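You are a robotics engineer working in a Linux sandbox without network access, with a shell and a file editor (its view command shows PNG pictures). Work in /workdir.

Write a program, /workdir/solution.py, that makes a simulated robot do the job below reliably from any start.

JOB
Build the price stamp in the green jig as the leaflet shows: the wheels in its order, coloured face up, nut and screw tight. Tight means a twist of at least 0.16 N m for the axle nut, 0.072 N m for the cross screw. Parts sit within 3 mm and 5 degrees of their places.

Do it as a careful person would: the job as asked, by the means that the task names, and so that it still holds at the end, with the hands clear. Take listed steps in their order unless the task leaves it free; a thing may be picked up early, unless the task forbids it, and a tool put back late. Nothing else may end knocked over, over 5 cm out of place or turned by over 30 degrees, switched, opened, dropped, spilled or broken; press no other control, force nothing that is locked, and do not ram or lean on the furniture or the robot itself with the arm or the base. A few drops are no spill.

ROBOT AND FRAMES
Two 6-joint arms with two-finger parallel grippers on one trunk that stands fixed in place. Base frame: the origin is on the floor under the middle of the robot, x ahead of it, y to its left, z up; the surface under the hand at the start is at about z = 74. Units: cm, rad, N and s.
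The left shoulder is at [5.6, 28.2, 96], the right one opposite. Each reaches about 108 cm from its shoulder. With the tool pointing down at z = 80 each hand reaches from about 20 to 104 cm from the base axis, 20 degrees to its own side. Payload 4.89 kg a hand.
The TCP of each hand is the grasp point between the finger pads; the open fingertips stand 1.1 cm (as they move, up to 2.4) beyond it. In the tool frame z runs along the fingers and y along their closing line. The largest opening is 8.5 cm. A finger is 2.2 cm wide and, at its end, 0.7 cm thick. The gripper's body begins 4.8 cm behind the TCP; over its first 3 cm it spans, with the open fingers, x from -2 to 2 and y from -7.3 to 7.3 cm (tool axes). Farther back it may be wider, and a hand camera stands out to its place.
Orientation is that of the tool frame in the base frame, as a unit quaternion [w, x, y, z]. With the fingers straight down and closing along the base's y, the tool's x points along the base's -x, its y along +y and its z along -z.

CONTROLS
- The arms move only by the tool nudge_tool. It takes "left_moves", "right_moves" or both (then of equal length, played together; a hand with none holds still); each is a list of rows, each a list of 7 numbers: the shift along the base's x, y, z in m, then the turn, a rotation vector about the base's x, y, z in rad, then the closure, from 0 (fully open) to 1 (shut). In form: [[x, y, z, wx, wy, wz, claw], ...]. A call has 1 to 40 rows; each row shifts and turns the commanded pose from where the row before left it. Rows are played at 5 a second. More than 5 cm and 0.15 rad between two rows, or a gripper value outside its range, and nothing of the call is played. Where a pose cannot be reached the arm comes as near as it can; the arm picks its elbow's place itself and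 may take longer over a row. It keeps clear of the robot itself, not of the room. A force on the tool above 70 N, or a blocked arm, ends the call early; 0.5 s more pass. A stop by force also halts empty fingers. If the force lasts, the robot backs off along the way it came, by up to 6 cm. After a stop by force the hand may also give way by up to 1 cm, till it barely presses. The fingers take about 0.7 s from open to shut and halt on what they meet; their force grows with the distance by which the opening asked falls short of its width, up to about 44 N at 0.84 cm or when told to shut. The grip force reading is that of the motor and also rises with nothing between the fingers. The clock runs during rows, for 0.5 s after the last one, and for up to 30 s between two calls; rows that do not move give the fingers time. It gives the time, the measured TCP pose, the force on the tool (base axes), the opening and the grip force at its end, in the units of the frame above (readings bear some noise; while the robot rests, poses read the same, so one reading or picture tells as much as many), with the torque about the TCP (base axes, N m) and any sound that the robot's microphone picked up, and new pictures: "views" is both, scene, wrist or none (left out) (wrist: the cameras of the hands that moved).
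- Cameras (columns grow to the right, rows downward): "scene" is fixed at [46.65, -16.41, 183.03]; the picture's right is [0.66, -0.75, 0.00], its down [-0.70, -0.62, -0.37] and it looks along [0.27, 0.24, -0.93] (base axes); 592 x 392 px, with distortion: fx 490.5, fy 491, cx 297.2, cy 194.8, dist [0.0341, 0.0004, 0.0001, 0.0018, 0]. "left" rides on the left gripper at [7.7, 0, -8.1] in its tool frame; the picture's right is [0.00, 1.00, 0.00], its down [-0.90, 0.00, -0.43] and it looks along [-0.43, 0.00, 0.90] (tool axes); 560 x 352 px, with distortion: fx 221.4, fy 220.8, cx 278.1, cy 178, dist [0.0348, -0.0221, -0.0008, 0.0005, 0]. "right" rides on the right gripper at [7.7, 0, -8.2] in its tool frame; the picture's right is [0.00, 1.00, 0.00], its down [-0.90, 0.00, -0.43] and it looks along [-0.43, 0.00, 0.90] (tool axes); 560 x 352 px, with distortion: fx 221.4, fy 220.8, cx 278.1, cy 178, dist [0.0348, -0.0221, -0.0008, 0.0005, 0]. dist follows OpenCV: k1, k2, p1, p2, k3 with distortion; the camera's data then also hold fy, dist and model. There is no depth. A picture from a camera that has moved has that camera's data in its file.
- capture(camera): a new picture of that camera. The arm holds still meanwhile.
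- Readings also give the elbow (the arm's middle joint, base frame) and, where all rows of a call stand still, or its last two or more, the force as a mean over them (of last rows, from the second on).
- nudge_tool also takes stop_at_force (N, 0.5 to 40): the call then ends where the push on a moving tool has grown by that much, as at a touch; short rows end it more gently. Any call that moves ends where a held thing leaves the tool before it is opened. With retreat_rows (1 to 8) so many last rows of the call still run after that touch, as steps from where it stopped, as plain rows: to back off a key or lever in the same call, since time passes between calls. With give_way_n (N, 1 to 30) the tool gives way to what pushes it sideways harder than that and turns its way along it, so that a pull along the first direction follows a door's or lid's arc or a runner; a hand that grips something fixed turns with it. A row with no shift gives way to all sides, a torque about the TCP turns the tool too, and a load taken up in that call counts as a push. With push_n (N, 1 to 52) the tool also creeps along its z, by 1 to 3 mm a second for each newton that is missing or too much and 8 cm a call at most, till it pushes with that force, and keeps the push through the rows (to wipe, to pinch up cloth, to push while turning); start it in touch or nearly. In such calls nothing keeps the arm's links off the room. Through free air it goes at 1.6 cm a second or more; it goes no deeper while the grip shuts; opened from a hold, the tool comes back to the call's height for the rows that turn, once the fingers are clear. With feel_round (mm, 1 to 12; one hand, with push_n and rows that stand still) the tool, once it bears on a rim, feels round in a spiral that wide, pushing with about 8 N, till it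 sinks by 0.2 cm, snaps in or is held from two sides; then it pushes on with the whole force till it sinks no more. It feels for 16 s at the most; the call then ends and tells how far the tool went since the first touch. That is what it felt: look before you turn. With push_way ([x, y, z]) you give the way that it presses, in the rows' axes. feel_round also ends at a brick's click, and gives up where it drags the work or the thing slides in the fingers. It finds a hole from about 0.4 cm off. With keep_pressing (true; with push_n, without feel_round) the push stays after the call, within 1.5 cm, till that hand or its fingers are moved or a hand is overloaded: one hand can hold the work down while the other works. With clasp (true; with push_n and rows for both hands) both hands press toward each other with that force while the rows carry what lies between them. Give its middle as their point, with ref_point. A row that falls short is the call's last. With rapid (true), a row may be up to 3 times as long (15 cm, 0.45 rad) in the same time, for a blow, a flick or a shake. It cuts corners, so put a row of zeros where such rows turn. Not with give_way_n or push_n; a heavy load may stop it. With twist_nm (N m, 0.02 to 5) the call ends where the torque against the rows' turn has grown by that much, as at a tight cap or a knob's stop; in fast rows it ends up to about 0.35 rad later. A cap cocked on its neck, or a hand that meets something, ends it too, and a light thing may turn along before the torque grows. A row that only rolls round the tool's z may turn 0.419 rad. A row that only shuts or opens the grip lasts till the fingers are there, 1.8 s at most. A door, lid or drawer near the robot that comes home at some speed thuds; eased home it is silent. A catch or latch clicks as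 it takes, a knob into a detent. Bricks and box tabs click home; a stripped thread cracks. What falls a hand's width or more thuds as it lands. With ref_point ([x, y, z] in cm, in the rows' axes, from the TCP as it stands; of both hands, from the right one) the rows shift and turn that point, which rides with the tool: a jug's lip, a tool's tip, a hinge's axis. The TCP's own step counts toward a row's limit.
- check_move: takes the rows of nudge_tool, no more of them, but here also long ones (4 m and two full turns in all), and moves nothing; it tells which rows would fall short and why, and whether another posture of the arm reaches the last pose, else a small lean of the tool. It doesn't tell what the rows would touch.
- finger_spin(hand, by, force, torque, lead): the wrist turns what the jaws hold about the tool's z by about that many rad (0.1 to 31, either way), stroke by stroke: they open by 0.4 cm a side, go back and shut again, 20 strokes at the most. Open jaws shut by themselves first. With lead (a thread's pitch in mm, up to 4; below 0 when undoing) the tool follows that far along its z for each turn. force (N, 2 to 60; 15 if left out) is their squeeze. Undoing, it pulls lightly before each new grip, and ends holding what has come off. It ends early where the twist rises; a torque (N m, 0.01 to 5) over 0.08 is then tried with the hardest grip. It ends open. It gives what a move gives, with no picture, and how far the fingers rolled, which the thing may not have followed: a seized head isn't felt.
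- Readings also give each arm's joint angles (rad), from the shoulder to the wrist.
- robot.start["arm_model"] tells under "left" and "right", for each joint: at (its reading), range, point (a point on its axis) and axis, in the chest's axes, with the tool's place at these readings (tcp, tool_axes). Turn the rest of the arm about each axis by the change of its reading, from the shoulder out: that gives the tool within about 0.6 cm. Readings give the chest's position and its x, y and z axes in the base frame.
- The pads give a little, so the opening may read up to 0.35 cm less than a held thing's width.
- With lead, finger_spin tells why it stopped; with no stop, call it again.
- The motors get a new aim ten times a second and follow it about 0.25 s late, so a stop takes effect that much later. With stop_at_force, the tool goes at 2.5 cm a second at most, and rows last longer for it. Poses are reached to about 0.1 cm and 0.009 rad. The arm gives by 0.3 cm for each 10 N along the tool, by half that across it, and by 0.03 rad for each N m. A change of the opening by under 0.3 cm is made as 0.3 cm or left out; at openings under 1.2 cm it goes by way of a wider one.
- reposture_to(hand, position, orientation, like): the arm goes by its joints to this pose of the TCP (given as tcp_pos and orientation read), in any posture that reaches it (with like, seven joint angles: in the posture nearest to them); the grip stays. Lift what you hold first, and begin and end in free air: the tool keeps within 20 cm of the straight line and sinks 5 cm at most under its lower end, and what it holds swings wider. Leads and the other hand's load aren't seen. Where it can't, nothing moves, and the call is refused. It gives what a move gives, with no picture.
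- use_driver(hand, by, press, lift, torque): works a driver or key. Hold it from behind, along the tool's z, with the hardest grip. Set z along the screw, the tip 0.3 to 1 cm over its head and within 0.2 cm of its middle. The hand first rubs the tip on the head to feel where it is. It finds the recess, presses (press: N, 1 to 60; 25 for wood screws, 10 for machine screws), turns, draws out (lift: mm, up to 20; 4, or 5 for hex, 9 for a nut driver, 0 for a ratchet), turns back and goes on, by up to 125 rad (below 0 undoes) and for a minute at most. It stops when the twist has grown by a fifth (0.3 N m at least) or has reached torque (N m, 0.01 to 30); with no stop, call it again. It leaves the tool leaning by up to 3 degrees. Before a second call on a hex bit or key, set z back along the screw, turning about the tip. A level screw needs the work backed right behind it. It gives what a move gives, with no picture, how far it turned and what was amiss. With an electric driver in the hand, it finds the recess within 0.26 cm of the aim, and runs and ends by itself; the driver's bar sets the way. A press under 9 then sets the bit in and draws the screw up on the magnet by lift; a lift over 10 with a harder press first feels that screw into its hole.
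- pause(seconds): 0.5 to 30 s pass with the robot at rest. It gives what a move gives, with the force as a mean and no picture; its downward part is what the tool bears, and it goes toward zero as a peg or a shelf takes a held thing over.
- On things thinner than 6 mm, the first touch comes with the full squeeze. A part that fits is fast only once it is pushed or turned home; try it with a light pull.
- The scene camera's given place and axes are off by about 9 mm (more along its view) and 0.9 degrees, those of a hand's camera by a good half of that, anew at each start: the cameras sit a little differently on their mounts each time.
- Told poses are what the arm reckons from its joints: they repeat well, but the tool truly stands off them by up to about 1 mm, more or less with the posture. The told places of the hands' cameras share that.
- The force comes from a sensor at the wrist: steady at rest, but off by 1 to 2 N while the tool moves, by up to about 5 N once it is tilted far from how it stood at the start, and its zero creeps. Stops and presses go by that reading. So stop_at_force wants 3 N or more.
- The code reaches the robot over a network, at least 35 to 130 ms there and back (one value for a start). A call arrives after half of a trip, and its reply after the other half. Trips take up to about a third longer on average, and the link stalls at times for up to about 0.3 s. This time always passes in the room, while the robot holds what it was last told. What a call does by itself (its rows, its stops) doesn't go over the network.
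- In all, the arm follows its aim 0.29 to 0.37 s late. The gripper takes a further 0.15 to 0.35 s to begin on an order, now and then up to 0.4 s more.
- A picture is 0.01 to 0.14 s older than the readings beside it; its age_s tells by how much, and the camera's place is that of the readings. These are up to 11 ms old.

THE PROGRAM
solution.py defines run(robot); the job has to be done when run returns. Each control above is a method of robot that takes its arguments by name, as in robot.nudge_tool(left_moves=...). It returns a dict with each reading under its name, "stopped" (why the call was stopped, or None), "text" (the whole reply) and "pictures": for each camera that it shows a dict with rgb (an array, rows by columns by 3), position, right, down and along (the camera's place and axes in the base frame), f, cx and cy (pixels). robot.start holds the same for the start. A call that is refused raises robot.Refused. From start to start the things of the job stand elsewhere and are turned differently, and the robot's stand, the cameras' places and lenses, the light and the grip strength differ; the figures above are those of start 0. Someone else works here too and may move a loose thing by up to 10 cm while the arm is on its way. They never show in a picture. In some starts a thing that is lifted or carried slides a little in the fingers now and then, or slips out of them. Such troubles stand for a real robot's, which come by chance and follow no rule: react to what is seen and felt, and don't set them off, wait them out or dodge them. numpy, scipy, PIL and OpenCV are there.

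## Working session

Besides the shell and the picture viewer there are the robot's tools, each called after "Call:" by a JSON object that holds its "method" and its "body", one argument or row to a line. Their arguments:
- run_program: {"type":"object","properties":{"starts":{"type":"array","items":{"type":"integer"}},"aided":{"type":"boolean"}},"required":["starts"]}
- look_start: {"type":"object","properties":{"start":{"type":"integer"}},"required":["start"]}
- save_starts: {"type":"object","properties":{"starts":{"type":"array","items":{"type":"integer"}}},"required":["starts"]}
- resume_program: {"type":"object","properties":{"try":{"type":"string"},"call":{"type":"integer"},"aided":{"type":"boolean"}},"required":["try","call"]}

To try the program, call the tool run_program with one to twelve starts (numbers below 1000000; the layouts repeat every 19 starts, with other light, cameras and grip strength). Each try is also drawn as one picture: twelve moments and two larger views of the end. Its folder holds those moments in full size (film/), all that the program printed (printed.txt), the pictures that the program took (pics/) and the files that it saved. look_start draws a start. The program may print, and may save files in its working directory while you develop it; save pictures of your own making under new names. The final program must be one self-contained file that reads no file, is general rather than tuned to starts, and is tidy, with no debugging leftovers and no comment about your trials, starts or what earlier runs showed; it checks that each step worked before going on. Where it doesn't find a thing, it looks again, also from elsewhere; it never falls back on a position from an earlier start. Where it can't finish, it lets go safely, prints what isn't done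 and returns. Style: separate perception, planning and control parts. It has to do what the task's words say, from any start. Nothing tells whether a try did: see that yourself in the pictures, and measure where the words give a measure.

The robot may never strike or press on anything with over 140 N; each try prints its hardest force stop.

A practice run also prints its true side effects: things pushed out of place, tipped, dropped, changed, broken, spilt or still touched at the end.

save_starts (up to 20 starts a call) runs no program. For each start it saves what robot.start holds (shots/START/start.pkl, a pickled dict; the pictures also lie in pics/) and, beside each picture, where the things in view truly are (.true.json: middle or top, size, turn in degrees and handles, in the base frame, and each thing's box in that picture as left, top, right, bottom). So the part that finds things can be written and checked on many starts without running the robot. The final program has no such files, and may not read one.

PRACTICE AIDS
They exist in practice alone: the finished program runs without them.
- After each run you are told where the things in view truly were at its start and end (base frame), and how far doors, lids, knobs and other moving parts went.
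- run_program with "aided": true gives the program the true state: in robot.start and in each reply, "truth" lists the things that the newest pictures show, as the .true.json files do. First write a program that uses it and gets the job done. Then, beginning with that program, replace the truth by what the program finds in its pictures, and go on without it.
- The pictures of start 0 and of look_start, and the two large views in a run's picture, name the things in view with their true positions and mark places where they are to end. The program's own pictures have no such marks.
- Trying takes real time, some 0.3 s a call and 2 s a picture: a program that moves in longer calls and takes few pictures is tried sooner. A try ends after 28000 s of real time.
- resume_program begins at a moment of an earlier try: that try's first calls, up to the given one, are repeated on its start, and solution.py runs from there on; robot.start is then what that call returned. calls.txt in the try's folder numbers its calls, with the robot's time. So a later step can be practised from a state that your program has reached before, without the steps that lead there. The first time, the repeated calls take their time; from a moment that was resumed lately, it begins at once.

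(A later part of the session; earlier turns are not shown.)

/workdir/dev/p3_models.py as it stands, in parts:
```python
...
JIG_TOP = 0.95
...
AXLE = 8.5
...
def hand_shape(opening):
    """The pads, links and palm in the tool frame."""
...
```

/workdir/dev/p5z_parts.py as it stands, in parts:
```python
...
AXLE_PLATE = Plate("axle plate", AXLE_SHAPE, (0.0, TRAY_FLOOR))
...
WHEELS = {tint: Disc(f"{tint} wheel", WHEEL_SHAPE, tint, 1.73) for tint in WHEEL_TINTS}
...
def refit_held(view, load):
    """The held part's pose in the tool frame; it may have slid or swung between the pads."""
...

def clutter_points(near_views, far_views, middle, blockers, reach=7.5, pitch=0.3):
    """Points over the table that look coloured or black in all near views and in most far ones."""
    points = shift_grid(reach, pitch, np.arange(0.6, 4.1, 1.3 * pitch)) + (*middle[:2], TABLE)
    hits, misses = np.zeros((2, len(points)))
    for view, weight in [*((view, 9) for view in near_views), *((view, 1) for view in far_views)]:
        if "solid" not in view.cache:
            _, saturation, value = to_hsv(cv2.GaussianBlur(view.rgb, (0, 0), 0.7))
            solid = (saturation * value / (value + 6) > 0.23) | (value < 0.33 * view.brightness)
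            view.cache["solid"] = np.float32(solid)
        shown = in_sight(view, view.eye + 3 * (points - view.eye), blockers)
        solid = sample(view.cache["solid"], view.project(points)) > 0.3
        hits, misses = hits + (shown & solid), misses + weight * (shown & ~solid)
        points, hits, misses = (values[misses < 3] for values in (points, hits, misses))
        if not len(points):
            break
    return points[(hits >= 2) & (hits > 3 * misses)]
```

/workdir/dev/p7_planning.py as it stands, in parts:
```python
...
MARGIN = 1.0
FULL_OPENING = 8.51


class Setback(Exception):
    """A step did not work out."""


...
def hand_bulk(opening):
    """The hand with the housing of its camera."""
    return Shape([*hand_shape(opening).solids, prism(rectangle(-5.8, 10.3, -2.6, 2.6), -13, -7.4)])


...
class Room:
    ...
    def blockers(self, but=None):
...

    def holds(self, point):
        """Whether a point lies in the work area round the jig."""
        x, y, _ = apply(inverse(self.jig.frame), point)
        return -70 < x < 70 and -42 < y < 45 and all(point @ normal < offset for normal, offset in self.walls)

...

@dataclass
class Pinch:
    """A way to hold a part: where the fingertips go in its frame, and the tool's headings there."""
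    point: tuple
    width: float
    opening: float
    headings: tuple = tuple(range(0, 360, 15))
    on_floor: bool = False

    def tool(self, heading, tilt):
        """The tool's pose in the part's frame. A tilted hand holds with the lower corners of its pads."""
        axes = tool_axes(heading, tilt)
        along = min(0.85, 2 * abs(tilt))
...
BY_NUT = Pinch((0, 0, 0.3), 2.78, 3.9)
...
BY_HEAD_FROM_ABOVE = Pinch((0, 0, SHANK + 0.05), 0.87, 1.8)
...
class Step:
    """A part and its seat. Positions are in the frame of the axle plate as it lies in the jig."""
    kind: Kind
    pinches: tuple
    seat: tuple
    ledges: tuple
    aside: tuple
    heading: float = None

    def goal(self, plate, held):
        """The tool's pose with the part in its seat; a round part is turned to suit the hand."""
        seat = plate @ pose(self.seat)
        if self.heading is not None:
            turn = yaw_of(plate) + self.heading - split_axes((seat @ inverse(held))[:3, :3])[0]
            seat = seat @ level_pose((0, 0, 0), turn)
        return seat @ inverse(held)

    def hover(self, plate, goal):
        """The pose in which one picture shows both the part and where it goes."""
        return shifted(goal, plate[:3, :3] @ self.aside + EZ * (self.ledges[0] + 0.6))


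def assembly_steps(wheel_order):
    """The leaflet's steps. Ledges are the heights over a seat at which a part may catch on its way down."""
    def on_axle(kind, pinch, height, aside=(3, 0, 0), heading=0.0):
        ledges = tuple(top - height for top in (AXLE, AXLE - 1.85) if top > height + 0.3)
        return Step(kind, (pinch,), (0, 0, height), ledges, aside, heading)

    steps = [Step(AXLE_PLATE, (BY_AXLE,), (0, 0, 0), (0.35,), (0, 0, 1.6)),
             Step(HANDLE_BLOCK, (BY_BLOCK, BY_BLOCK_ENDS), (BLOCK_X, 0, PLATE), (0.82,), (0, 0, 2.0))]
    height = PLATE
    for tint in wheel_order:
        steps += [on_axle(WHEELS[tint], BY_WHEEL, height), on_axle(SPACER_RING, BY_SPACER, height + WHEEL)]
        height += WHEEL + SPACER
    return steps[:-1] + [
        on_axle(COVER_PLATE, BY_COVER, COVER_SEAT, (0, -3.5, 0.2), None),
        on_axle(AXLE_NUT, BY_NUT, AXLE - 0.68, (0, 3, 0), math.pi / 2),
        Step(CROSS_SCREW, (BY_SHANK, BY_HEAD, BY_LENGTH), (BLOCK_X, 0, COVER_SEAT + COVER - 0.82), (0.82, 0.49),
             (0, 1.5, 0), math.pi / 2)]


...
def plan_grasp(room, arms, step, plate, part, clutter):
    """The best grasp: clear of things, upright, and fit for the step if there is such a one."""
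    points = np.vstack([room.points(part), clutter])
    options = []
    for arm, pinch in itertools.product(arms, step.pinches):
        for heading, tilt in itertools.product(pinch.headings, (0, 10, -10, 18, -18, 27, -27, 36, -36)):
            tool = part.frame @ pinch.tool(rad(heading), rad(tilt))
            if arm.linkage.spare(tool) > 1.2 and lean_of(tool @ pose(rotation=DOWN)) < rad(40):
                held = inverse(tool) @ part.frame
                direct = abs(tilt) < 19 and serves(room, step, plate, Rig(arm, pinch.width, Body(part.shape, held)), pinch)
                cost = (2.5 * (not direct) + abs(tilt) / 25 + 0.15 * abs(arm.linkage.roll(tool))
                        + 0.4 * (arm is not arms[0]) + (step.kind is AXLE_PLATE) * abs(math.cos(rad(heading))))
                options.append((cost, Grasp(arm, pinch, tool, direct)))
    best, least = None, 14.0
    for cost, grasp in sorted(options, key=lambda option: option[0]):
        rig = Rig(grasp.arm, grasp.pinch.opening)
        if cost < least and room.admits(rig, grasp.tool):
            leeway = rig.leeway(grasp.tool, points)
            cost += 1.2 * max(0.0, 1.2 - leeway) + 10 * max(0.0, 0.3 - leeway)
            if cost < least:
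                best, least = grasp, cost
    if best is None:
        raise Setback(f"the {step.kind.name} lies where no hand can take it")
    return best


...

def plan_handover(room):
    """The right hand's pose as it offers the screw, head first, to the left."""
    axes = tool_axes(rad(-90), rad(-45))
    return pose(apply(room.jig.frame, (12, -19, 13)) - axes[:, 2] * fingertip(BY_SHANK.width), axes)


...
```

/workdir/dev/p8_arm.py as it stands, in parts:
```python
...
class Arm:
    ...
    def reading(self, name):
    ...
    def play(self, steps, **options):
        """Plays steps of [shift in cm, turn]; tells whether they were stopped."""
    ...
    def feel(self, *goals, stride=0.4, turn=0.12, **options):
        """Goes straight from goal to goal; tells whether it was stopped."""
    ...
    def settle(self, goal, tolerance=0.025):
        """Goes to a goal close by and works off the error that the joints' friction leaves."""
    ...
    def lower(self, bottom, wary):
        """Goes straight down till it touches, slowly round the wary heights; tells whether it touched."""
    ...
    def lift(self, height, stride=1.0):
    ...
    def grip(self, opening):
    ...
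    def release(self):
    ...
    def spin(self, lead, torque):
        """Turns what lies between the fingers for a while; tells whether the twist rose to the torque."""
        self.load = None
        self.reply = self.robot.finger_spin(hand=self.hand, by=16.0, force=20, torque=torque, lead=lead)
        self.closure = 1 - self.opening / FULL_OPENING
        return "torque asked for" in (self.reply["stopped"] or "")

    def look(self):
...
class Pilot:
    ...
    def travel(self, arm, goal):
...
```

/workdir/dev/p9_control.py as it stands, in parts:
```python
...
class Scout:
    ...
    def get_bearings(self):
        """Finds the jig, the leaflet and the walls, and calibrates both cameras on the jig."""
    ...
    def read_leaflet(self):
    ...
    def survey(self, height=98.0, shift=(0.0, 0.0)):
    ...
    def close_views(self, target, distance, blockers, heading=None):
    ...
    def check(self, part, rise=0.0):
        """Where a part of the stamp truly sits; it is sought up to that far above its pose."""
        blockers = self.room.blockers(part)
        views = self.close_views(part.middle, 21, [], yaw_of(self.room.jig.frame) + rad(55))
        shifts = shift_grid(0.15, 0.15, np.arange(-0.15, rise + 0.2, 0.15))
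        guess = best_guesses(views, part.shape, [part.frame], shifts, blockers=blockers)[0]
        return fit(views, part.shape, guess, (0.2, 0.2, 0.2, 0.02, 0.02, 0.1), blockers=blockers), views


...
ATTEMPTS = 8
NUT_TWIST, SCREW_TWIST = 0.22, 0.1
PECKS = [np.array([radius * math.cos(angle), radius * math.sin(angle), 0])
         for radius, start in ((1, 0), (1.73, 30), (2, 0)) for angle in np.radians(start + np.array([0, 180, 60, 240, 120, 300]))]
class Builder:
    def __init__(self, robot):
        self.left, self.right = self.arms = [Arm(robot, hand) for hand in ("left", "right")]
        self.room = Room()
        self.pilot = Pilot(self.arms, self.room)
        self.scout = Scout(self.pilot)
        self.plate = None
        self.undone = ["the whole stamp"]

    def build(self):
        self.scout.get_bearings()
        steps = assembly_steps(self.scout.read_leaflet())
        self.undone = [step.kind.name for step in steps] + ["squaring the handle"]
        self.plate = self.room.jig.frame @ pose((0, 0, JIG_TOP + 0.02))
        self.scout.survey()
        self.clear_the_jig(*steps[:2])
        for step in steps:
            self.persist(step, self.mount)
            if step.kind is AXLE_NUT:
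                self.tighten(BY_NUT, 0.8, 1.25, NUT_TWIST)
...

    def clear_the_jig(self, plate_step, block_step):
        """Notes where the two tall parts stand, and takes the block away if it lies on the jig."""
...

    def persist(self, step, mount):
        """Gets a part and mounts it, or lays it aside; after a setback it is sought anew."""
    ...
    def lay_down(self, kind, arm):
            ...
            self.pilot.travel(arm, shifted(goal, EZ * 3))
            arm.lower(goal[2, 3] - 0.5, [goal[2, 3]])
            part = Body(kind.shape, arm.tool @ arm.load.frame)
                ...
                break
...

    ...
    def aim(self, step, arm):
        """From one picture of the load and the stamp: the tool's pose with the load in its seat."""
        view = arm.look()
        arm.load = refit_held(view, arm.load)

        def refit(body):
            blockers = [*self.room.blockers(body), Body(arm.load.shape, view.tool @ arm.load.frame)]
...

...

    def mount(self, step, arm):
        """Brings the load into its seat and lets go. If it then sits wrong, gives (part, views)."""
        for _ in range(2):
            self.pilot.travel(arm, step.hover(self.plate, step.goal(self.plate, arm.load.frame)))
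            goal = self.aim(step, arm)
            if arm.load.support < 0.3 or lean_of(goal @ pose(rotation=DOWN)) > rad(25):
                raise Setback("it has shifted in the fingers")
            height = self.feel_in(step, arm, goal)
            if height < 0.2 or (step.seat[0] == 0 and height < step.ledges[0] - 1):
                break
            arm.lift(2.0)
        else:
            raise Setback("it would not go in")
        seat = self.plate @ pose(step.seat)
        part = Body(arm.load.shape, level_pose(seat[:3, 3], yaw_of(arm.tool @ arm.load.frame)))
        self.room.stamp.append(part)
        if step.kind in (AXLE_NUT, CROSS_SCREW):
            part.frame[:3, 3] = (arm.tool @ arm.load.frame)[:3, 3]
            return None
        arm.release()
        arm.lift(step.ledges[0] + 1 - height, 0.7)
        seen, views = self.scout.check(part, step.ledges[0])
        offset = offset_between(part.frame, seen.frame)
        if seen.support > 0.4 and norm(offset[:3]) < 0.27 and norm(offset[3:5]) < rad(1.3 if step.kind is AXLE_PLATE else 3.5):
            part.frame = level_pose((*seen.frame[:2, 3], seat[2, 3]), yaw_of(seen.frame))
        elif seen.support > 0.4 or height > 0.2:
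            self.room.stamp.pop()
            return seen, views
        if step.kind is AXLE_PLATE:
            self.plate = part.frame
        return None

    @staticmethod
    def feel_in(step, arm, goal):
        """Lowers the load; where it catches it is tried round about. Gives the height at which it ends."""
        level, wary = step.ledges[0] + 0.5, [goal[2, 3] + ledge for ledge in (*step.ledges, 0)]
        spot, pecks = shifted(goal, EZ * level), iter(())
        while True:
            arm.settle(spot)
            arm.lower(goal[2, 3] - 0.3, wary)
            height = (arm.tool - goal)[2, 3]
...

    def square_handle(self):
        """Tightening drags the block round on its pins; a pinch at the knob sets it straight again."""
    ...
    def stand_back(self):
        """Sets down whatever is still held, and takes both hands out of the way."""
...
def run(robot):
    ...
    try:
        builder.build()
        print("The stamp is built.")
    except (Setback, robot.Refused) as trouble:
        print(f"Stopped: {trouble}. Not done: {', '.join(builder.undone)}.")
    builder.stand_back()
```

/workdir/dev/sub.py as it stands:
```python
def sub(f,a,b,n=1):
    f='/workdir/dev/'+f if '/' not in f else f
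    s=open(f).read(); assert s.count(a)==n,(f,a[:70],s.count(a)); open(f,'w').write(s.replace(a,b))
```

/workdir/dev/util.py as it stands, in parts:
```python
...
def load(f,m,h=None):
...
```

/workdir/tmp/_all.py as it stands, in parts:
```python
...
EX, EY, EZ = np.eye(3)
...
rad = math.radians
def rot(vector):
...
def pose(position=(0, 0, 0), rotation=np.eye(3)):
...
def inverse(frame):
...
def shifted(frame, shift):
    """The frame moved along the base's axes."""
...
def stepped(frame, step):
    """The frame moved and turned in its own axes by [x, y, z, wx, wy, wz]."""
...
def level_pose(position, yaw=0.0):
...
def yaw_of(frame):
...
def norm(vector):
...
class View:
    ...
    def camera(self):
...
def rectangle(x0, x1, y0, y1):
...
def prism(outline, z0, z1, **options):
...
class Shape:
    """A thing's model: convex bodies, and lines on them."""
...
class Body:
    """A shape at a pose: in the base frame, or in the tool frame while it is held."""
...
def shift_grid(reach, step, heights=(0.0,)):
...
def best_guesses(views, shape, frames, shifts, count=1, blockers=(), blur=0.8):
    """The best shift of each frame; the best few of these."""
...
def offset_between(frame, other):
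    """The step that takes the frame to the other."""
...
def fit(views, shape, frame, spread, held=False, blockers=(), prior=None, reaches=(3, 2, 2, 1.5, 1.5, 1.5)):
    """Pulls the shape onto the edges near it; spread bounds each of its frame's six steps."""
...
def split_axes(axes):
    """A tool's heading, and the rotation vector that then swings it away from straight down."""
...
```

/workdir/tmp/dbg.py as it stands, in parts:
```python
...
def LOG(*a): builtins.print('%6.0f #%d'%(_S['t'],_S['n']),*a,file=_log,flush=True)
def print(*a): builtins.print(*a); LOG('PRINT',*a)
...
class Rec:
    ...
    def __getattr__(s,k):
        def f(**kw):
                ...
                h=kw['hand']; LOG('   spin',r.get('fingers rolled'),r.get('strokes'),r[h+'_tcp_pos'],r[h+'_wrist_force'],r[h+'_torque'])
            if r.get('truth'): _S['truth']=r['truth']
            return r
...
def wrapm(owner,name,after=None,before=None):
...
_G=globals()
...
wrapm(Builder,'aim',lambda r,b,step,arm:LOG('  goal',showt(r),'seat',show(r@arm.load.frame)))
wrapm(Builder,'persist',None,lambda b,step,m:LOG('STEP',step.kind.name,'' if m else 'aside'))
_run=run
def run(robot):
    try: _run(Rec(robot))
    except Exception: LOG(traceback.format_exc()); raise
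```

```bash
cd /workdir && export OMP_NUM_THREADS=1 OPENBLAS_NUM_THREADS=1 && python3 - <<'E'
exec(open('/workdir/dev/sub.py').read())
P='/workdir/dev/p7_planning.py'
sub(P,'''    """The hand with the housing of its camera."""
    return Shape([*hand_shape(opening).solids, prism(rectangle(-5.8, 10.3, -2.6, 2.6), -13, -7.4)])''','''    """The hand with its body and the housing of its camera."""
    return Shape([*hand_shape(opening).solids, prism(rectangle(-2, 2, -3.8, 3.8), -7.8, -PALM),
                  prism(rectangle(-5.8, 10.3, -2.6, 2.6), -13, -7.4)])''')
sub(P,'''FULL_OPENING = 8.51
''','''FULL_OPENING, PALM = 8.51, 4.8
''')
sub(P,'''+ (step.kind is AXLE_PLATE) * abs(math.cos(rad(heading))))''','''+ (step.kind is AXLE_PLATE) * (1 - math.sin(rad(heading))))''')
sub(P,'''def plan_handover(room):''','''def plan_nesting(goal, held):
    """The axle plate's way into its close pocket: round end first, drawn against the wall there, then levelled."""
    seat = goal @ held
    return [seat @ pose((x - 1.5, 0, z), rot(EY * -rad(tilt))) @ pose((1.5, 0, 0)) @ inverse(held)
            for x, z, tilt in ((0.9, 1.0, 15), (0.9, 0, 15), (-0.2, 0, 15), (-0.12, -0.03, 2), (-0.03, -0.06, 0))]


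def plan_handover(room):''')
sub(P,'''(0.35,), (0, 0, 1.6))''','''(0.35,), (0, 0, 1.8))''')
P='/workdir/dev/p8_arm.py'
sub(P,'''        """Turns what lies between the fingers for a while; tells whether the twist rose to the torque."""''','''        """Turns what lies between the fingers for a while; tells whether it has drawn tight."""''')
sub(P,'''        return "torque asked for" in (self.reply["stopped"] or "")
''','''        return bool(self.reply["stopped"])

    def wring(self, enough):
        """Turns on clockwise with the hardest grip till the twist is enough or it slips; gives the twist."""
        rest = np.mean([self.robot.pause(seconds=0.5)[f"{self.hand}_torque"][2] for _ in range(4)])
        self.grip(0)
        twists, best = [], 0.0
        while len(twists) < 12 and best < enough:
            self.play([[0, 0, 0, 0, 0, -0.04]])
            twists.append(self.reading("torque")[2] - rest)
            best = max(best, np.median([0, 0, *twists][-3:]))
        self.release()
        return best
''')
P='/workdir/dev/p9_control.py'
sub(P,'''        shifts = shift_grid(0.15, 0.15, np.arange(-0.15, rise + 0.2, 0.15))
        guess = best_guesses(views, part.shape, [part.frame], shifts, blockers=blockers)[0]
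        return fit(views, part.shape, guess, (0.2, 0.2, 0.2, 0.02, 0.02, 0.1), blockers=blockers), views
''','''        return refit_placed(views, part, rise, blockers), views
''')
sub(P,'''        blockers = self.room.blockers(part)
        views = self.close_views(part.middle, 21, [], yaw_of(self.room.jig.frame) + rad(55))
        return refit_placed(views, part, rise, blockers), views
''','''        views = self.close_views(part.middle, 21, [], yaw_of(self.room.jig.frame) + rad(55))
        return refit_placed(views, part, rise, self.room.blockers(part)), views
''')
sub('/workdir/dev/p5z_parts.py','''def clutter_points(''','''def refit_placed(views, part, rise, blockers):
    """The pose of a part that was let go; it may have caught up to that far above its place, and lean."""
    spread = (0.2, 0.2, 0.2, 0.03, 0.03, 0.1)
    placed = fit(views, part.shape, part.frame, spread, blockers=blockers)
    if placed.support > 0.8:
        return placed
    frames = [stepped(part.frame, [0, 0, 0, x, y, 0]) for x in (-0.12, -0.06, 0, 0.06, 0.12) for y in (-0.06, 0, 0.06)]
    guesses = best_guesses(views, part.shape, frames, shift_grid(0.4, 0.2, np.arange(0, rise + 0.3, 0.2)), 3, blockers)
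    caught = max((fit(views, part.shape, guess, spread, blockers=blockers) for guess in guesses),
                 key=lambda body: body.support)
    return caught if caught.support > placed.support + 0.05 else placed


def clutter_points(''')
s=open(P).read()
a=s.index('    def build(self):'); b=s.index('    def clear_the_jig')
s=s[:a]+'''    def prepare(self):
        self.scout.get_bearings()
        self.steps = assembly_steps(self.scout.read_leaflet())
        self.plate = self.room.jig.frame @ pose((0, 0, JIG_TOP + 0.02))
        self.scout.survey()
        self.clear_the_jig(*self.steps[:2])

    def assemble(self):
        while self.steps:
            self.persist(self.steps[0], self.mount)
            self.steps.pop(0)
        self.square_handle()

    def left_to_do(self):
        if self.steps is None:
            return "the whole stamp"
        return ", ".join([*(step.kind.name for step in self.steps), "squaring the handle"])

'''+s[b:]
a=s.index('    def mount(self'); b=s.index('    def square_handle')
s=s[:a]+'''    def mount(self, step, arm):
        """Brings the load into its seat and lets go. If it then sits wrong, gives (part, views)."""
        for _ in range(2):
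            self.pilot.travel(arm, step.hover(self.plate, step.goal(self.plate, arm.load.frame)))
            goal = self.aim(step, arm)
            height = self.nest(arm, goal) if step.kind is AXLE_PLATE else self.feel_in(step, arm, goal)
            if height < 0.2 or (step.kind is AXLE_PLATE and height < 0.5) or (step.on_axle and height < step.ledges[0] - 1):
                break
            arm.lift(2.0)
        else:
            raise Setback("it would not go in")
        held, seat = arm.tool @ arm.load.frame, self.plate @ pose(step.seat)
        part = Body(arm.load.shape, level_pose(seat[:3, 3], yaw_of(held)))
        if step.thread:
            part.frame[:3, 3] = held[:3, 3]
            return self.tighten(arm, part, step.thread)
        arm.release()
        arm.lift(step.ledges[0] + 1 - height, 0.7)
        with self.room.including(part):
            seen, views = self.scout.check(part, step.ledges[0])
        offset = offset_between(part.frame, seen.frame)
        if seen.support > 0.4 and norm(offset[:3]) < 0.27 and norm(offset[3:5]) < rad(1.3 if step.kind is AXLE_PLATE else 3.5):
            part.frame = level_pose((*seen.frame[:2, 3], seat[2, 3]), yaw_of(seen.frame))
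        elif seen.support > 0.4 or height > 0.2:
            return seen, views
        self.room.stamp.append(part)
        if step.kind is AXLE_PLATE:
            self.plate = part.frame
        return None

    @staticmethod
    def nest(arm, goal):
        """Sets the axle plate in its pocket. Gives the height at which it ends."""
        start, *way = plan_nesting(goal, arm.load.frame)
        arm.settle(start)
        arm.feel(*way, stride=0.1, turn=0.02, stop_at_force=20)
        return ((arm.tool - goal) @ arm.load.frame)[2, 3]

    def feel_in(self, step, arm, goal):
        """Lowers the load; where it catches it is tried round about. Gives the height at which it ends."""
        level, wary = step.ledges[0] + 0.5, [goal[2, 3] + ledge for ledge in (*step.ledges, 0)]
        bottom = max(goal[2, 3] - 0.3, self.plate[2, 3] + AXLE - PALM + 0.25)
        spot, pecks = shifted(goal, EZ * level), iter(())
        while True:
            arm.settle(spot)
            touched = arm.lower(bottom, wary)
            height = (arm.tool - goal)[2, 3]
            if height < 0.2 or not touched:
                return height
            if height < level - 0.2:
                entered = height < step.ledges[0] - 0.2
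                level, middle = height, pose(arm.tool[:3, 3], goal[:3, :3])
                pecks = iter(PECKS[:6] if entered and step.on_axle else PECKS)
                pitch = 0.07 if entered else 0.12
            offset = next(pecks, None)
            if offset is None:
                return height
            arm.play([[0, 0, 0.25, 0, 0, 0]])
            spot = shifted(middle, offset * pitch + EZ * 0.25)

    def tighten(self, arm, part, thread):
        """Screws down the part that was just set on its thread, and checks that it is home and tight."""
        axis = level_pose(part.frame[:3, 3], split_axes(arm.tool[:3, :3])[0])
        arm.release()
        arm.settle(axis @ thread.pinch.tool(0, 0))
        for _ in range(8):
            tight = arm.spin(thread.lead, thread.aim)
            if abs(arm.opening - thread.pinch.width - 0.7) > 0.45:
                arm.lift(3.0)
                raise Setback("it has left its thread")
            if tight and arm.tool[2, 3] < (axis @ thread.pinch.tool(0, 0))[2, 3] - 0.5 * thread.travel:
                break
        part.frame = shifted(part.frame, -EZ * thread.travel)
        self.room.stamp.append(part)
        twist = 0.0
        for _ in range(3):
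            if twist < thread.least:
                arm.settle(part.frame @ inverse(part.frame) @ shifted(axis, -EZ * thread.travel) @ thread.pinch.tool(0, 0))
                twist = arm.wring(thread.aim)
        arm.lift(3.0)
        seen, _ = self.scout.check(part, thread.travel)
        if twist < thread.least or (seen.support > 0.4 and seen.frame[2, 3] > part.frame[2, 3] + 0.3):
            raise Impasse(f"the thread is not home and tight (twist {twist:.3f} N m)")

'''+s[b:]
s=s.replace('part.frame @ inverse(part.frame) @ ','')
s=s.replace('''        self.undone = ["the whole stamp"]
''','''        self.steps = None
''').replace('''NUT_TWIST, SCREW_TWIST = 0.22, 0.1
''','').replace('''        builder.build()
''','''        builder.prepare()
        builder.assemble()
''').replace('''except (Setback, robot.Refused) as trouble:
        print(f"Stopped: {trouble}. Not done: {', '.join(builder.undone)}.")''','''except (Setback, Impasse, robot.Refused) as trouble:
        print(f"Stopped: {trouble}. Not done: {builder.left_to_do()}.")''')
s=s.replace('''        view = arm.look()
        arm.load = refit_held(view, arm.load)

''','''        view, taken = arm.look(), arm.load
        arm.load = refit_held(view, taken)
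        slide = offset_between(taken.frame, arm.load.frame)
        if arm.load.support < 0.3 or norm(slide[:3]) > 0.35 or norm(slide[3:5]) > rad(4):
            raise Setback("it has shifted in the fingers")

''')
s=s.replace("arm.lower(goal[2, 3] - 0.5, [goal[2, 3]])","arm.lower(goal[2, 3] - 1.2, [goal[2, 3]])")
open(P,'w').write(s)
P='/workdir/dev/p7_planning.py'
sub(P,'''    """A step did not work out."""
''','''    """A step did not work out, but may be tried again."""


class Impasse(Exception):
    """The job can't be finished."""
''')
sub(P,'''    def holds(self, point):''','''    @contextlib.contextmanager
    def including(self, part):
        """Counts the part in with the stamp for the time being."""
        self.stamp.append(part)
        try:
            yield
        finally:
            self.stamp.remove(part)

    def holds(self, point):''')
sub(P,'''@dataclass
class Step:''','''@dataclass
class Thread:
    """How a part is screwed down: the hold, its way (cm), the lead (mm), and the twists needed and aimed at."""
    pinch: Pinch
    travel: float
    lead: float
    least: float
    aim: float


@dataclass
class Step:''')
sub(P,'''    heading: float = None

''','''    heading: float = None
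    thread: Thread = None

    @property
    def on_axle(self):
        return self.seat[0] == 0 and self.seat[2] > 0

''')
sub(P,'''aside=(3, 0, 0), heading=0.0):''','''aside=(3, 0, 0), heading=0.0, thread=None):''')
sub(P,'''ledges, aside, heading)''','''ledges, aside, heading, thread)''')
sub(P,'''(0, 3, 0), math.pi / 2),''','''(0, 3, 0), math.pi / 2, Thread(BY_NUT, 0.8, 1.25, 0.16, 0.22)),''')
sub(P,'''(0, 1.5, 0), math.pi / 2)]''','''(0, 1.5, 0), math.pi / 2, Thread(BY_HEAD_FROM_ABOVE, 0.56, 0.8, 0.072, 0.12))]''')
D='/workdir/tmp/dbg.py'
sub(D,'''wrapm(Builder,'persist',None,lambda b,step,m:LOG('STEP',step.kind.name,'' if m else 'aside'))''','''wrapm(Arm,'wring',lambda r,a,e:LOG('  wring %.3f'%r,a.tool[:3,3],_S['tz'][-14:]))
wrapm(Builder,'nest',lambda r,a,g:LOG('  nest %.2f'%r,a.reading('wrist_force')))
_named={id(v):k for k,v in list(_G.items()) if isinstance(v,(Shape,Kind,Pinch,type)) and not k.startswith('_') and getattr(v,'__module__',None)==Shape.__module__}
_named.update({id(v):('W',k) for k,v in WHEELS.items()})
class _P(pickle.Pickler):
    def persistent_id(s,o): return 'ROBOT' if isinstance(o,Rec) else _named.get(id(o))
class _U(pickle.Unpickler):
    def persistent_load(s,k): return s.robot if k=='ROBOT' else WHEELS[k[1]] if isinstance(k,tuple) else _G[k]
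def _step(b,step,m):
    LOG('STEP',step.kind.name,'' if m else 'aside')
    if m:
        vs=b.scout.survey_views; keep=[(v.rgb,v.cache) for v in vs]; replies=[a.reply for a in b.arms]
        for v in vs: v.rgb=np.clip(v.rgb,0,255).astype(np.uint8); v.cache={}
        for a in b.arms: a.reply={k:x for k,x in a.reply.items() if k.startswith(a.hand)}
        with open('ck%04d.pkl'%_S['n'],'wb') as f: _P(f).dump(b)
        for v,(rgb,c) in zip(vs,keep): v.rgb=rgb; v.cache=c
        for a,r in zip(b.arms,replies): a.reply=r
def restore(robot,path):
    with open(path,'rb') as f: u=_U(f); u.robot=robot; b=u.load()
    for v in b.scout.survey_views: v.rgb=v.rgb.astype(np.float32)
    fresh=assembly_steps(['red','blue','blue','yellow','yellow']); b.steps=fresh[-len(b.steps):]
    _S['n']=int(path[-8:-4]); return b
wrapm(Builder,'persist',None,_step)''')
sub(D,'''            if r.get('truth'):''','''            _S.setdefault('tz',[]).append((r.get('left_torque') or [0]*3)[2])
            if r.get('truth'):''')
sub(D,'''    try: _run(Rec(robot))
''','''    try:
        if 'RESUME' in _G:
            b=restore(Rec(robot),RESUME)
            try: b.assemble(); print('built')
            except (Setback,Impasse) as e: print('Stopped',e)
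            b.stand_back()
        else: _run(Rec(robot))
''')
E
dev/mk.sh tmp/dbg.py; cat > tmp/lg.sh <<'E'
#!/bin/bash
# lg.sh RUN [from] [to]: condensed log
cat /workdir/runs/$1*/log.txt | grep -v -e "  at \[" -e "lower free" -e " again " | sed -e 's/^ *[0-9]* #//' -e 's/np.float64//g' -e 's/  */ /g' -e 's/ l0.0//' -e 's/| true [a-z ]*/T/' | cut -c1-${W:-150} | sed -n "${2:-1},${3:-9999}p"
E
chmod +x tmp/lg.sh
```

```text
(no output)
```

Call:
{"method": "run_program", "body": {
  "starts": [0,2,12],
  "aided": true
}}

```text
start 0: the program ran to its end; ended at 1302 s after 624 calls; force stops 0; side effects: none; picture: runs/021_start0/film.png
truly, at the start (base frame, cm): axle plate middle [66.3, 1.4, 78.2], turned 71.0 degrees; handle block middle [78.2, -40.8, 76.5], turned 143.0 degrees; cover plate middle [72.3, -16.0, 75.5], turned -90.0 degrees; type wheel middle [54.4, 20.3, 74.4], turned -22.0 degrees; spacer middle [86.4, 39.2, 75.5], turned -90.0 degrees; type wheel middle [86.4, 13.9, 74.4], turned -33.0 degrees; spacer middle [86.4, 33.4, 75.5], turned -90.0 degrees; type wheel middle [64.8, 10.4, 74.4], turned -62.0 degrees; spacer middle [86.4, 27.6, 75.5], turned -90.0 degrees; type wheel middle [75.6, 25.6, 74.9], turned 166.0 degrees; spacer middle [86.4, 21.8, 75.5], turned -90.0 degrees; type wheel middle [77.1, 38.5, 74.9], turned -127.0 degrees; axle nut middle [98.8, -22.4, 74.7], turned 62.0 degrees; cross screw middle [78.6, -8.4, 74.3], turned -65.0 degrees; stubby screwdriver middle [72.3, -27.5, 76.1], turned -90.0 degrees; frame tray middle [78.8, -22.5, 75.1], turned -90.0 degrees
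truly, at the end (base frame, cm): axle plate middle [79.8, 6.2, 79.2], turned -91.0 degrees; handle block middle [79.8, 1.1, 78.5], turned -91.0 degrees; cover plate middle [79.8, 6.3, 81.8], turned -90.0 degrees; type wheel middle [79.8, 8.5, 75.8], turned -113.0 degrees; type wheel middle [79.8, 8.5, 77.1], turned -170.0 degrees; type wheel middle [79.9, 8.5, 78.4], turned -109.0 degrees; type wheel middle [79.8, 8.5, 79.7], turned 99.0 degrees; type wheel middle [79.9, 8.5, 81.0], turned -175.0 degrees; axle nut middle [79.8, 8.5, 83.1], turned 172.0 degrees; cross screw middle [78.6, -8.4, 74.3], turned -65.0 degrees; stubby screwdriver middle [72.3, -27.5, 76.1], turned -90.0 degrees
axle nut: it has left its thread; trying again
Stopped: no axle nut was found. Not done: axle nut, cross screw, squaring the handle.

start 2: the program ran to its end; ended at 1412 s after 707 calls; force stops 0; side effects: none; picture: runs/021_start2/film.png
truly, at the start (base frame, cm): axle plate middle [65.0, -15.8, 78.7], turned -78.0 degrees; handle block middle [75.6, 14.8, 76.9], turned -148.0 degrees; cover plate middle [58.8, -16.8, 75.5], turned -78.0 degrees; type wheel middle [62.5, 33.2, 74.9], turned 91.0 degrees; spacer middle [76.4, 44.2, 75.5], turned -90.0 degrees; type wheel middle [44.2, 24.1, 74.4], turned 119.0 degrees; spacer middle [76.4, 38.4, 75.5], turned -90.0 degrees; type wheel middle [51.8, 14.4, 74.4], turned -161.0 degrees; spacer middle [76.4, 32.6, 75.5], turned -90.0 degrees; type wheel middle [60.3, 16.1, 74.4], turned -137.0 degrees; spacer middle [76.4, 26.8, 75.5], turned -90.0 degrees; type wheel middle [81.8, 56.7, 74.4], turned -13.0 degrees; axle nut middle [60.9, 1.8, 74.7], turned 110.0 degrees; cross screw middle [93.0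, -16.5, 74.4], turned -12.0 degrees; stubby screwdriver middle [61.1, -28.1, 76.1], turned -78.0 degrees; frame tray middle [66.5, -21.8, 75.1], turned -78.0 degrees
truly, at the end (base frame, cm): axle plate middle [69.8, 11.2, 79.2], turned -91.0 degrees; handle block middle [69.8, 6.0, 78.5], turned -91.0 degrees; cover plate middle [69.8, 11.2, 81.8], turned -90.0 degrees; type wheel middle [69.8, 13.4, 75.8], turned -6.0 degrees; type wheel middle [69.8, 13.4, 77.1], turned 33.0 degrees; type wheel middle [69.9, 13.4, 78.4], turned -172.0 degrees; type wheel middle [69.8, 13.4, 79.7], turned 77.0 degrees; type wheel middle [69.8, 13.4, 81.0], turned -171.0 degrees; axle nut middle [69.8, 13.5, 83.1], turned -111.0 degrees; cross screw middle [93.0, -16.5, 74.4], turned -12.0 degrees; stubby screwdriver middle [61.1, -28.1, 76.1], turned -78.0 degrees; letter s block middle [62.0, -47.9, 75.7], turned -94.0 degrees; frame tray middle [66.5, -21.8, 75.1], turned -78.0 degrees; letter y block middle [62.0, -53.3, 75.7], turned -90.0 degrees; type wheel tray middle [68.8, 35.5, 74.8], turned -90.0 degrees; letter t block middle [68.8, -47.9, 75.7], turned -86.0 degrees
red wheel: it is no longer where it was seen; trying again
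blue wheel: the part slipped out of the fingers; trying again
spacer: it has shifted in the fingers; trying again
axle nut: it has left its thread; trying again
Stopped: no axle nut was found. Not done: axle nut, cross screw, squaring the handle.

start 12: the program ran to its end; ended at 730 s after 389 calls; force stops 0; side effects: none; picture: runs/021_start12/film.png
truly, at the start (base frame, cm): axle plate middle [79.8, -11.0, 78.2], turned 10.0 degrees; handle block middle [70.6, -3.1, 76.5], turned 75.0 degrees; cover plate middle [69.3, -20.9, 75.5], turned -85.0 degrees; type wheel middle [106.3, 31.4, 74.4], turned -37.0 degrees; spacer middle [75.8, 37.7, 75.5], turned -91.0 degrees; type wheel middle [93.1, 45.2, 74.4], turned -168.0 degrees; spacer middle [75.7, 31.9, 75.5], turned -91.0 degrees; type wheel middle [68.9, 11.4, 74.4], turned -3.0 degrees; spacer middle [75.6, 26.1, 75.5], turned -91.0 degrees; type wheel middle [89.4, 33.9, 74.4], turned 69.0 degrees; spacer middle [75.5, 20.3, 75.5], turned -91.0 degrees; type wheel middle [87.9, 16.7, 74.4], turned 54.0 degrees; axle nut middle [93.8, -26.8, 74.7], turned -26.0 degrees; cross screw middle [79.8, -36.4, 74.9], turned -107.0 degrees; stubby screwdriver middle [70.3, -32.3, 76.1], turned -85.0 degrees; type wheel tray middle [68.0, 29.1, 74.8], turned -91.0 degrees
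truly, at the end (base frame, cm): axle plate middle [79.8, 6.2, 79.2], turned -90.0 degrees; handle block middle [79.9, 1.1, 78.5], turned -89.0 degrees; cover plate middle [69.3, -20.9, 75.5], turned -85.0 degrees; type wheel middle [79.8, 8.6, 75.8], turned -159.0 degrees; spacer middle [75.8, 37.7, 75.5], turned -91.0 degrees; type wheel middle [93.1, 45.2, 74.4], turned -168.0 degrees; spacer middle [75.7, 31.9, 75.5], turned -91.0 degrees; type wheel middle [79.8, 8.5, 77.1], turned -61.0 degrees; type wheel middle [89.4, 33.9, 74.4], turned 69.0 degrees; spacer middle [75.5, 20.3, 75.5], turned -91.0 degrees; type wheel middle [87.9, 16.7, 74.4], turned 54.0 degrees; axle nut middle [93.8, -26.8, 74.7], turned -26.0 degrees; cross screw middle [79.8, -36.4, 74.9], turned -107.0 degrees; type wheel tray middle [68.0, 29.1, 74.8], turned -91.0 degrees; stubby screwdriver middle [70.3, -32.3, 76.1], turned -85.0 degrees; frame tray middle [76.3, -26.8, 75.1], turned -85.0 degrees
blue wheel: it is no longer where it was seen; trying again
spacer: it is no longer where it was seen; trying again
spacer: it is no longer where it was seen; trying again
spacer: it is no longer where it was seen; trying again
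spacer: it is no longer where it was seen; trying again
spacer: it is no longer where it was seen; trying again
spacer: it is no longer where it was seen; trying again
spacer: it is no longer where it was seen; trying again
spacer: it is no longer where it was seen; trying again
Stopped: the spacer could not be fitted. Not done: spacer, blue wheel, spacer, yellow wheel, spacer, yellow wheel, cover plate, axle nut, cross screw, squaring the handle.
```

```bash
cd /workdir; tmp/lg.sh 021_start0 | grep -A22 "STEP axle nut"; echo; tmp/lg.sh 021_start2 | grep -v -e leads | grep -B7 -A9 -e PRINT -e "nest" | head -120
```

```text
492 STEP axle nut 
492 leads axle nut 12 [([99.0, -22.0], 0.93), ([72.0, -58.0], 0.2), ([79.0, -58.0], 0.17), ([85.0, -60.0], 0.14)] 6s
496 seen axle nut [ 98.73 -22.42 74. ] y20.8 s0.89 [494, 496] T[98.8, -22.4, 74.7] y62.0 l0
496 grasp right [ 98.66 -22.43 76.82] h6 t10 w 2.78 STAGE leeway 0.67 3 0.1s
506 took right 2.81 gf 44.1
507 lay at [64.79 2.53 76.84] h-75 t10 0.3s
510 lower touch [64.79 2.66 76.83] over last -0.01 op 2.81
518 seen axle nut [64.79 2.52 74. ] y-40.5 s0.97 [516, 518] T[64.8, 2.6, 74.7] y-19.0 l0
518 grasp left [64.79 2.52 76.66] h-26 t0 w 2.78 direct leeway 5.36 0 0.4s
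530 took left 2.77 gf 44.0
533 held 533 [-0.02 0.09 -0. ] [ 0.33 -0.52 -0.1 ] s0.87
533 goal [79.84 8.45 85.47] h0 t1 seat [79.78 8.51 82.79] y-14.3
538 lower touch [79.81 8.46 85.44] over last -0.03 op 2.77
541 spin 16.005 7 [79.88, 8.48, 85.24] [0.0, -1.2, 0.4] [0.15, 0.0, 0.02]
542 PRINT axle nut: it has left its thread; trying again
548 seen axle nut [65.71 2.83 74. ] y-17.3 s0.00 [546, 548] T[79.8, 1.1, 78.5] y-91.0 l0
548 leads axle nut 1 [] 0s
548 leads axle nut 12 [([72.0, -58.0], 0.2), ([79.0, -58.0], 0.17), ([85.0, -60.0], 0.14), ([85.0, -56.0], 0.11)] 5s
573 survey (93, (0, 0)) [550, 552, 554, 556, 558, 560, 563, 565, 567, 569, 571, 573]
573 leads axle nut 12 [([72.0, -57.0], 0.14), ([86.0, -56.0], 0.12), ([86.0, 16.0], 0.0)] 3s
598 survey (99, (-7, 6)) [575, 577, 579, 581, 583, 585, 588, 590, 592, 594, 596, 598]
598 leads axle nut 12 [([72.0, -58.0], 0.22), ([79.0, -58.0], 0.18), ([85.0, -61.0], 0.14), ([86.0, -56.0], 0.13)] 4s
623 survey (91, (5, -6)) [600, 602, 604, 606, 608, 610, 613, 615, 617, 619, 621, 623]

98 lower touch [53.95 4.06 80.08] over last -0.06 op 2.6
100 STEP axle plate 
105 seen axle plate [ 64.55 -13.51 74.5 ] y-78.5 s0.89 [103, 105] T[65.0, -15.8, 78.7] y-78.0 l0
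105 grasp right [ 64.55 -13.51 82.72] h11 t0 w 0.8 direct leeway 3.82 374 0.5s
115 took right 0.8 gf 26.6
119 held 119 [-0.01 -0.01 -0.01] [-0.05 -0.05 0.05] s0.79
119 goal [69.86 13.5 83.1 ] h0 t0 seat [69.79 13.54 74.96] y-89.9
125 nest 0.05 [0. 2.8 3.1]
134 check [69.76 13.49 74.98] y-89.9 l0.4 off [ 0.02 -0.02 0. ] s0.77 [132, 134] T[69.8, 11.2, 79.2] y-90.0 l0
134 STEP handle block 
138 seen handle block [54.88 5.6 74.34] y-119.7 l17.3 s0.79 [136, 138] T[52.9, 2.2, 76.5] y-120.0 l18
138 grasp left [53.96 4.08 80.05] h-120 t17 w 2.6 direct leeway 2.42 178 0.2s
149 took left 2.6 gf 26.8
153 held 153 [ 0.09 0.04 -0.21] [ 0.52 -0.24 0.13] s0.89
153 goal [69.71 9.2 81.07] h-91 t1 seat [69.83 9.21 75.36] y-90.7
158 lower touch [69.78 9.18 81.21] over last 0.14 op 2.6
166 check [69.8 9.19 75.31] y-90.4 l0.4 off [-0. 0.03 -0.04] s0.73 [164, 166] T[69.8, 6.0, 78.5] y-90.0 l0
166 STEP red wheel 
170 seen red wheel [62.42 33.19 74.5 ] y19.2 s0.74 [168, 170] T[62.5, 33.2, 74.9] y91.0 l0
170 grasp left [62.42 33.19 76.9 ] h49 t0 w 3.95 direct leeway 0.95 323 0.3s
179 PRINT red wheel: it is no longer where it was seen; trying again
185 seen red wheel [61.69 33.84 74.5 ] y30.4 s0.00 [183, 185] T[68.8, 35.5, 74.8] y-90.0 l0
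189 seen red wheel [69.06 32.74 74.5 ] y20.3 s0.75 [187, 189] T[69.1, 32.7, 74.9] y92.0 l0
189 grasp left [69.06 32.74 76.9 ] h5 t0 w 3.95 direct leeway 4.37 13 0.3s
200 took left 4.12 gf 26.2
203 held 203 [0.02 0.13 0.01] [-0.12 0.8 1.14] s0.61
203 goal [69.79 13.64 77.74] h-91 t1 seat [69.87 13.54 75.35] y-77.1
216 check [69.79 13.47 75.25] y-77.1 l2.6 off [ 0.02 0.02 -0.1 ] s0.87 [214, 216] T[69.8, 13.4, 75.8] y-5.0 l0
216 STEP spacer 
220 seen spacer [76.35 32.63 75.3 ] y0.9 s0.86 [218, 220] T[76.4, 32.6, 75.5] y-90.0 l0
--
244 check [69.72 13.53 76.21] y-73.8 l2.3 off [-0.05 -0.03 -0.04] s0.97 [242, 244] T[69.7, 13.5, 76.5] y-165.0 l0
244 STEP blue wheel 
248 seen blue wheel [44.13 24.16 74. ] y10.9 s0.79 [246, 248] T[44.2, 24.1, 74.4] y119.0 l0
248 grasp left [44.13 24.16 76.4 ] h11 t0 w 3.95 direct leeway 1.36 1 0.4s
256 took left 3.92 gf 27.0
258 STOP nudge_tool stopped in row 8 (left hand): the held thing left the tool; the commanded pose is now the measured one
258 TEXT heard: thud
258 PRINT blue wheel: the part slipped out of the fingers; trying again
268 seen blue wheel [47.77 22.32 74. ] y-5.3 s0.71 [266, 268] T[47.8, 22.3, 74.4] y104.0 l0
268 grasp left [47.77 22.32 76.4 ] h-20 t0 w 3.95 direct leeway 1.85 403 0.4s
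279 took left 4.12 gf 26.3
282 held 282 [0.02 0.09 0.01] [-0.06 0.14 -0.61] s0.75
282 goal [69.76 13.48 79.01] h-90 t0 seat [69.86 13.54 76.65] y-74.9
287 lower touch [69.8 13.45 83.96] over last 4.95 op 4.12
293 lower touch [69.86 13.4 83.95] over last 4.94 op 4.12
299 lower touch [69.74 13.42 83.95] over last 4.94 op 4.12
305 lower touch [69.91 13.53 83.94] over last 4.93 op 4.12
--
440 lower touch [69.8 13.5 81.65] over last 0.01 op 4.08
448 check [69.75 13.47 79.21] y-103.4 l1.0 off [ 0.02 -0.01 -0.04] s0.82 [446, 448] T[69.8, 13.4, 79.7] y78.0 l0
448 STEP spacer 
452 seen spacer [76.35 44.24 75.3 ] y46.2 s0.82 [450, 452] T[76.4, 44.2, 75.5] y-90.0 l0
452 grasp left [76.35 44.24 77.72] h1 t0 w 2.55 direct leeway 0.89 623 0.3s
461 took left 2.6 gf 26.7
464 held 464 [-0.45 0.01 0.65] [-1.07 -6.56 -0.03] s0.89
464 PRINT spacer: it has shifted in the fingers; trying again
464 lay at [52.8 7.59 77.19] h-105 t7 0.4s
467 lower touch [52.85 7.61 76.53] over last -0.66 op 2.6
475 seen spacer [52.83 7.88 74. ] y-46.0 s0.76 [473, 475] T[52.9, 7.8, 74.2] y164.0 l0
475 grasp left [52.83 7.88 76.42] h-16 t0 w 2.55 direct leeway 5.49 152 0.4s
486 took left 2.6 gf 26.4
489 held 489 [-0.01 0.06 0. ] [ 0.01 0.53 -0.12] s0.79
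489 goal [69.78 13.51 82.63] h-90 t1 seat [69.87 13.52 80.15] y-119.6
491 lower touch [69.79 13.5 82.61] over last -0.02 op 2.6
499 check [69.78 13.47 79.98] y-120.0 l0.9 off [ 0.01 0.02 -0.17] s0.96 [497, 499] T[69.8, 13.4, 80.3] y90.0 l0
--
597 seen axle nut [60.85 1.86 74. ] y9.2 s0.77 [595, 597] T[60.9, 1.8, 74.7] y110.0 l0
597 grasp left [60.85 1.86 76.66] h24 t0 w 2.78 direct leeway 1.22 2419 0.6s
608 took left 2.81 gf 26.9
611 held 611 [0.07 0.13 0. ] [ 0.12 -0.02 0.02] s0.88
611 goal [69.79 13.43 85.47] h0 t0 seat [69.72 13.53 82.79] y-15.0
616 lower touch [69.83 13.43 85.44] over last -0.03 op 2.81
622 spin 16.005 7 [69.78, 13.41, 85.24] [1.6, -0.2, 0.2] [0.04, 0.2, -0.01]
623 PRINT axle nut: it has left its thread; trying again
629 seen axle nut [61.09 2.56 74.5 ] y30.9 s0.00 [627, 629] T[69.8, 6.0, 78.5] y-91.0 l0
656 survey (93, (0, 0)) [631, 633, 635, 637, 639, 641, 646, 648, 650, 652, 654, 656]
681 survey (99, (-7, 6)) [658, 660, 662, 664, 666, 668, 671, 673, 675, 677, 679, 681]
706 survey (91, (5, -6)) [683, 685, 687, 689, 691, 693, 696, 698, 700, 702, 704, 706]
706 PRINT Stopped: no axle nut was found. Not done: axle nut, cross screw, squaring the handle.
```

```bash
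cd /workdir && grep -e again -e "grasp" -e PRINT -e nest -e took -e seen runs/021_start12/log.txt | cut -c8-170 | sed -n 5,42p
```

```text
#91   again [-0.07  0.03 -0.01] s0.68
#93   took left 0.8 gf 38.6
#101   nest 0.02 [1.4 2.  4.1]
#113  seen handle block [69.59 -6.82 74.43] y74.6 l17.5 s0.88 [111, 113] | true handle block [70.6, -3.1, 76.5] y75.0 l18
#113  grasp left [70.07 -5.09 80.13] h-105 t17 w 2.6 direct leeway 1.04 2411 0.2s
#122   again [ 0.02 -0.01 -0.01] s0.89
#124   took left 2.59 gf 39.0
#145  seen red wheel [106.29  31.42  74.  ] y-0.1 l0.0 s0.84 [143, 145] | true type wheel [106.3, 31.4, 74.4] y-37.0 l0
#145  grasp left [106.06  31.55  76.65] h-30 t27 w 3.95 STAGE leeway 0.58 86 0.1s
#154   again [-0.01  0.04 -0.02] s0.70
#156   took left 4.03 gf 39.0
#168  seen red wheel [62.84  2.51 74.  ] y-61.0 l0.0 s0.91 [166, 168] | true type wheel [62.9, 2.5, 74.4] y-97.0 l0
#168  grasp left [62.84  2.51 76.4 ] h-31 t0 w 3.95 direct leeway 3.44 92 0.5s
#177   again [ 0.03  0.01 -0.01] s0.93
#179   took left 4.03 gf 38.5
#199  seen spacer [75.56 26.1  75.3 ] y34.3 l0.0 s0.86 [197, 199] | true spacer [75.6, 26.1, 75.5] y-91.0 l0
#199  grasp left [75.56 26.1  77.72] h4 t0 w 2.55 direct leeway 1.61 467 0.3s
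#208   again [ 0.   -0.01 -0.  ] s0.56
#210   took left 2.59 gf 38.7
#230  seen blue wheel [68.91 11.51 74.  ] y-3.7 l0.0 s0.95 [228, 230] | true type wheel [68.9, 11.4, 74.4] y-3.0 l0
#230  grasp left [68.91 11.51 76.4 ] h-64 t0 w 3.95 direct leeway 0.67 1074 1.0s
#239   again [-0.01 -0.01  0.  ] s0.00
#239 PRINT blue wheel: it is no longer where it was seen; trying again
#245  seen blue wheel [68.67 10.74 74.  ] y20.4 l0.0 s0.00 [243, 245] | true type wheel [66.6, 5.3, 74.4] y2.0 l0
#249  seen blue wheel [66.57  5.31 74.  ] y2.9 l0.0 s0.92 [247, 249] | true type wheel [66.6, 5.3, 74.4] y2.0 l0
#249  grasp left [66.57  5.31 76.4 ] h-27 t0 w 3.95 direct leeway 3.92 0 0.3s
#255   again [ 0.03  0.   -0.02] s0.91
#257   took left 4.03 gf 38.3
#277  seen spacer [75.68 37.69 75.3 ] y16.0 l0.0 s0.88 [275, 277] | true spacer [75.8, 37.7, 75.5] y-91.0 l0
#277  grasp left [75.68 37.69 77.72] h1 t0 w 2.55 direct leeway 0.91 577 0.2s
#286   again [ 0.01  0.01 -0.01] s0.18
#286 PRINT spacer: it is no longer where it was seen; trying again
#292  seen spacer [75.71 37.66 75.3 ] y28.5 l0.0 s0.88 [290, 292] | true spacer [75.8, 37.7, 75.5] y-91.0 l0
#292  grasp left [75.71 37.66 77.72] h-2 t0 w 2.55 direct leeway 0.88 559 0.3s
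#300   again [-0.04  0.04 -0.01] s0.14
#300 PRINT spacer: it is no longer where it was seen; trying again
#306  seen spacer [75.69 37.67 75.3 ] y23.4 l0.0 s0.85 [304, 306] | true spacer [75.8, 37.7, 75.5] y-91.0 l0
#306  grasp left [75.69 37.67 77.72] h-7 t0 w 2.55 direct leeway 0.82 569 0.3s
```

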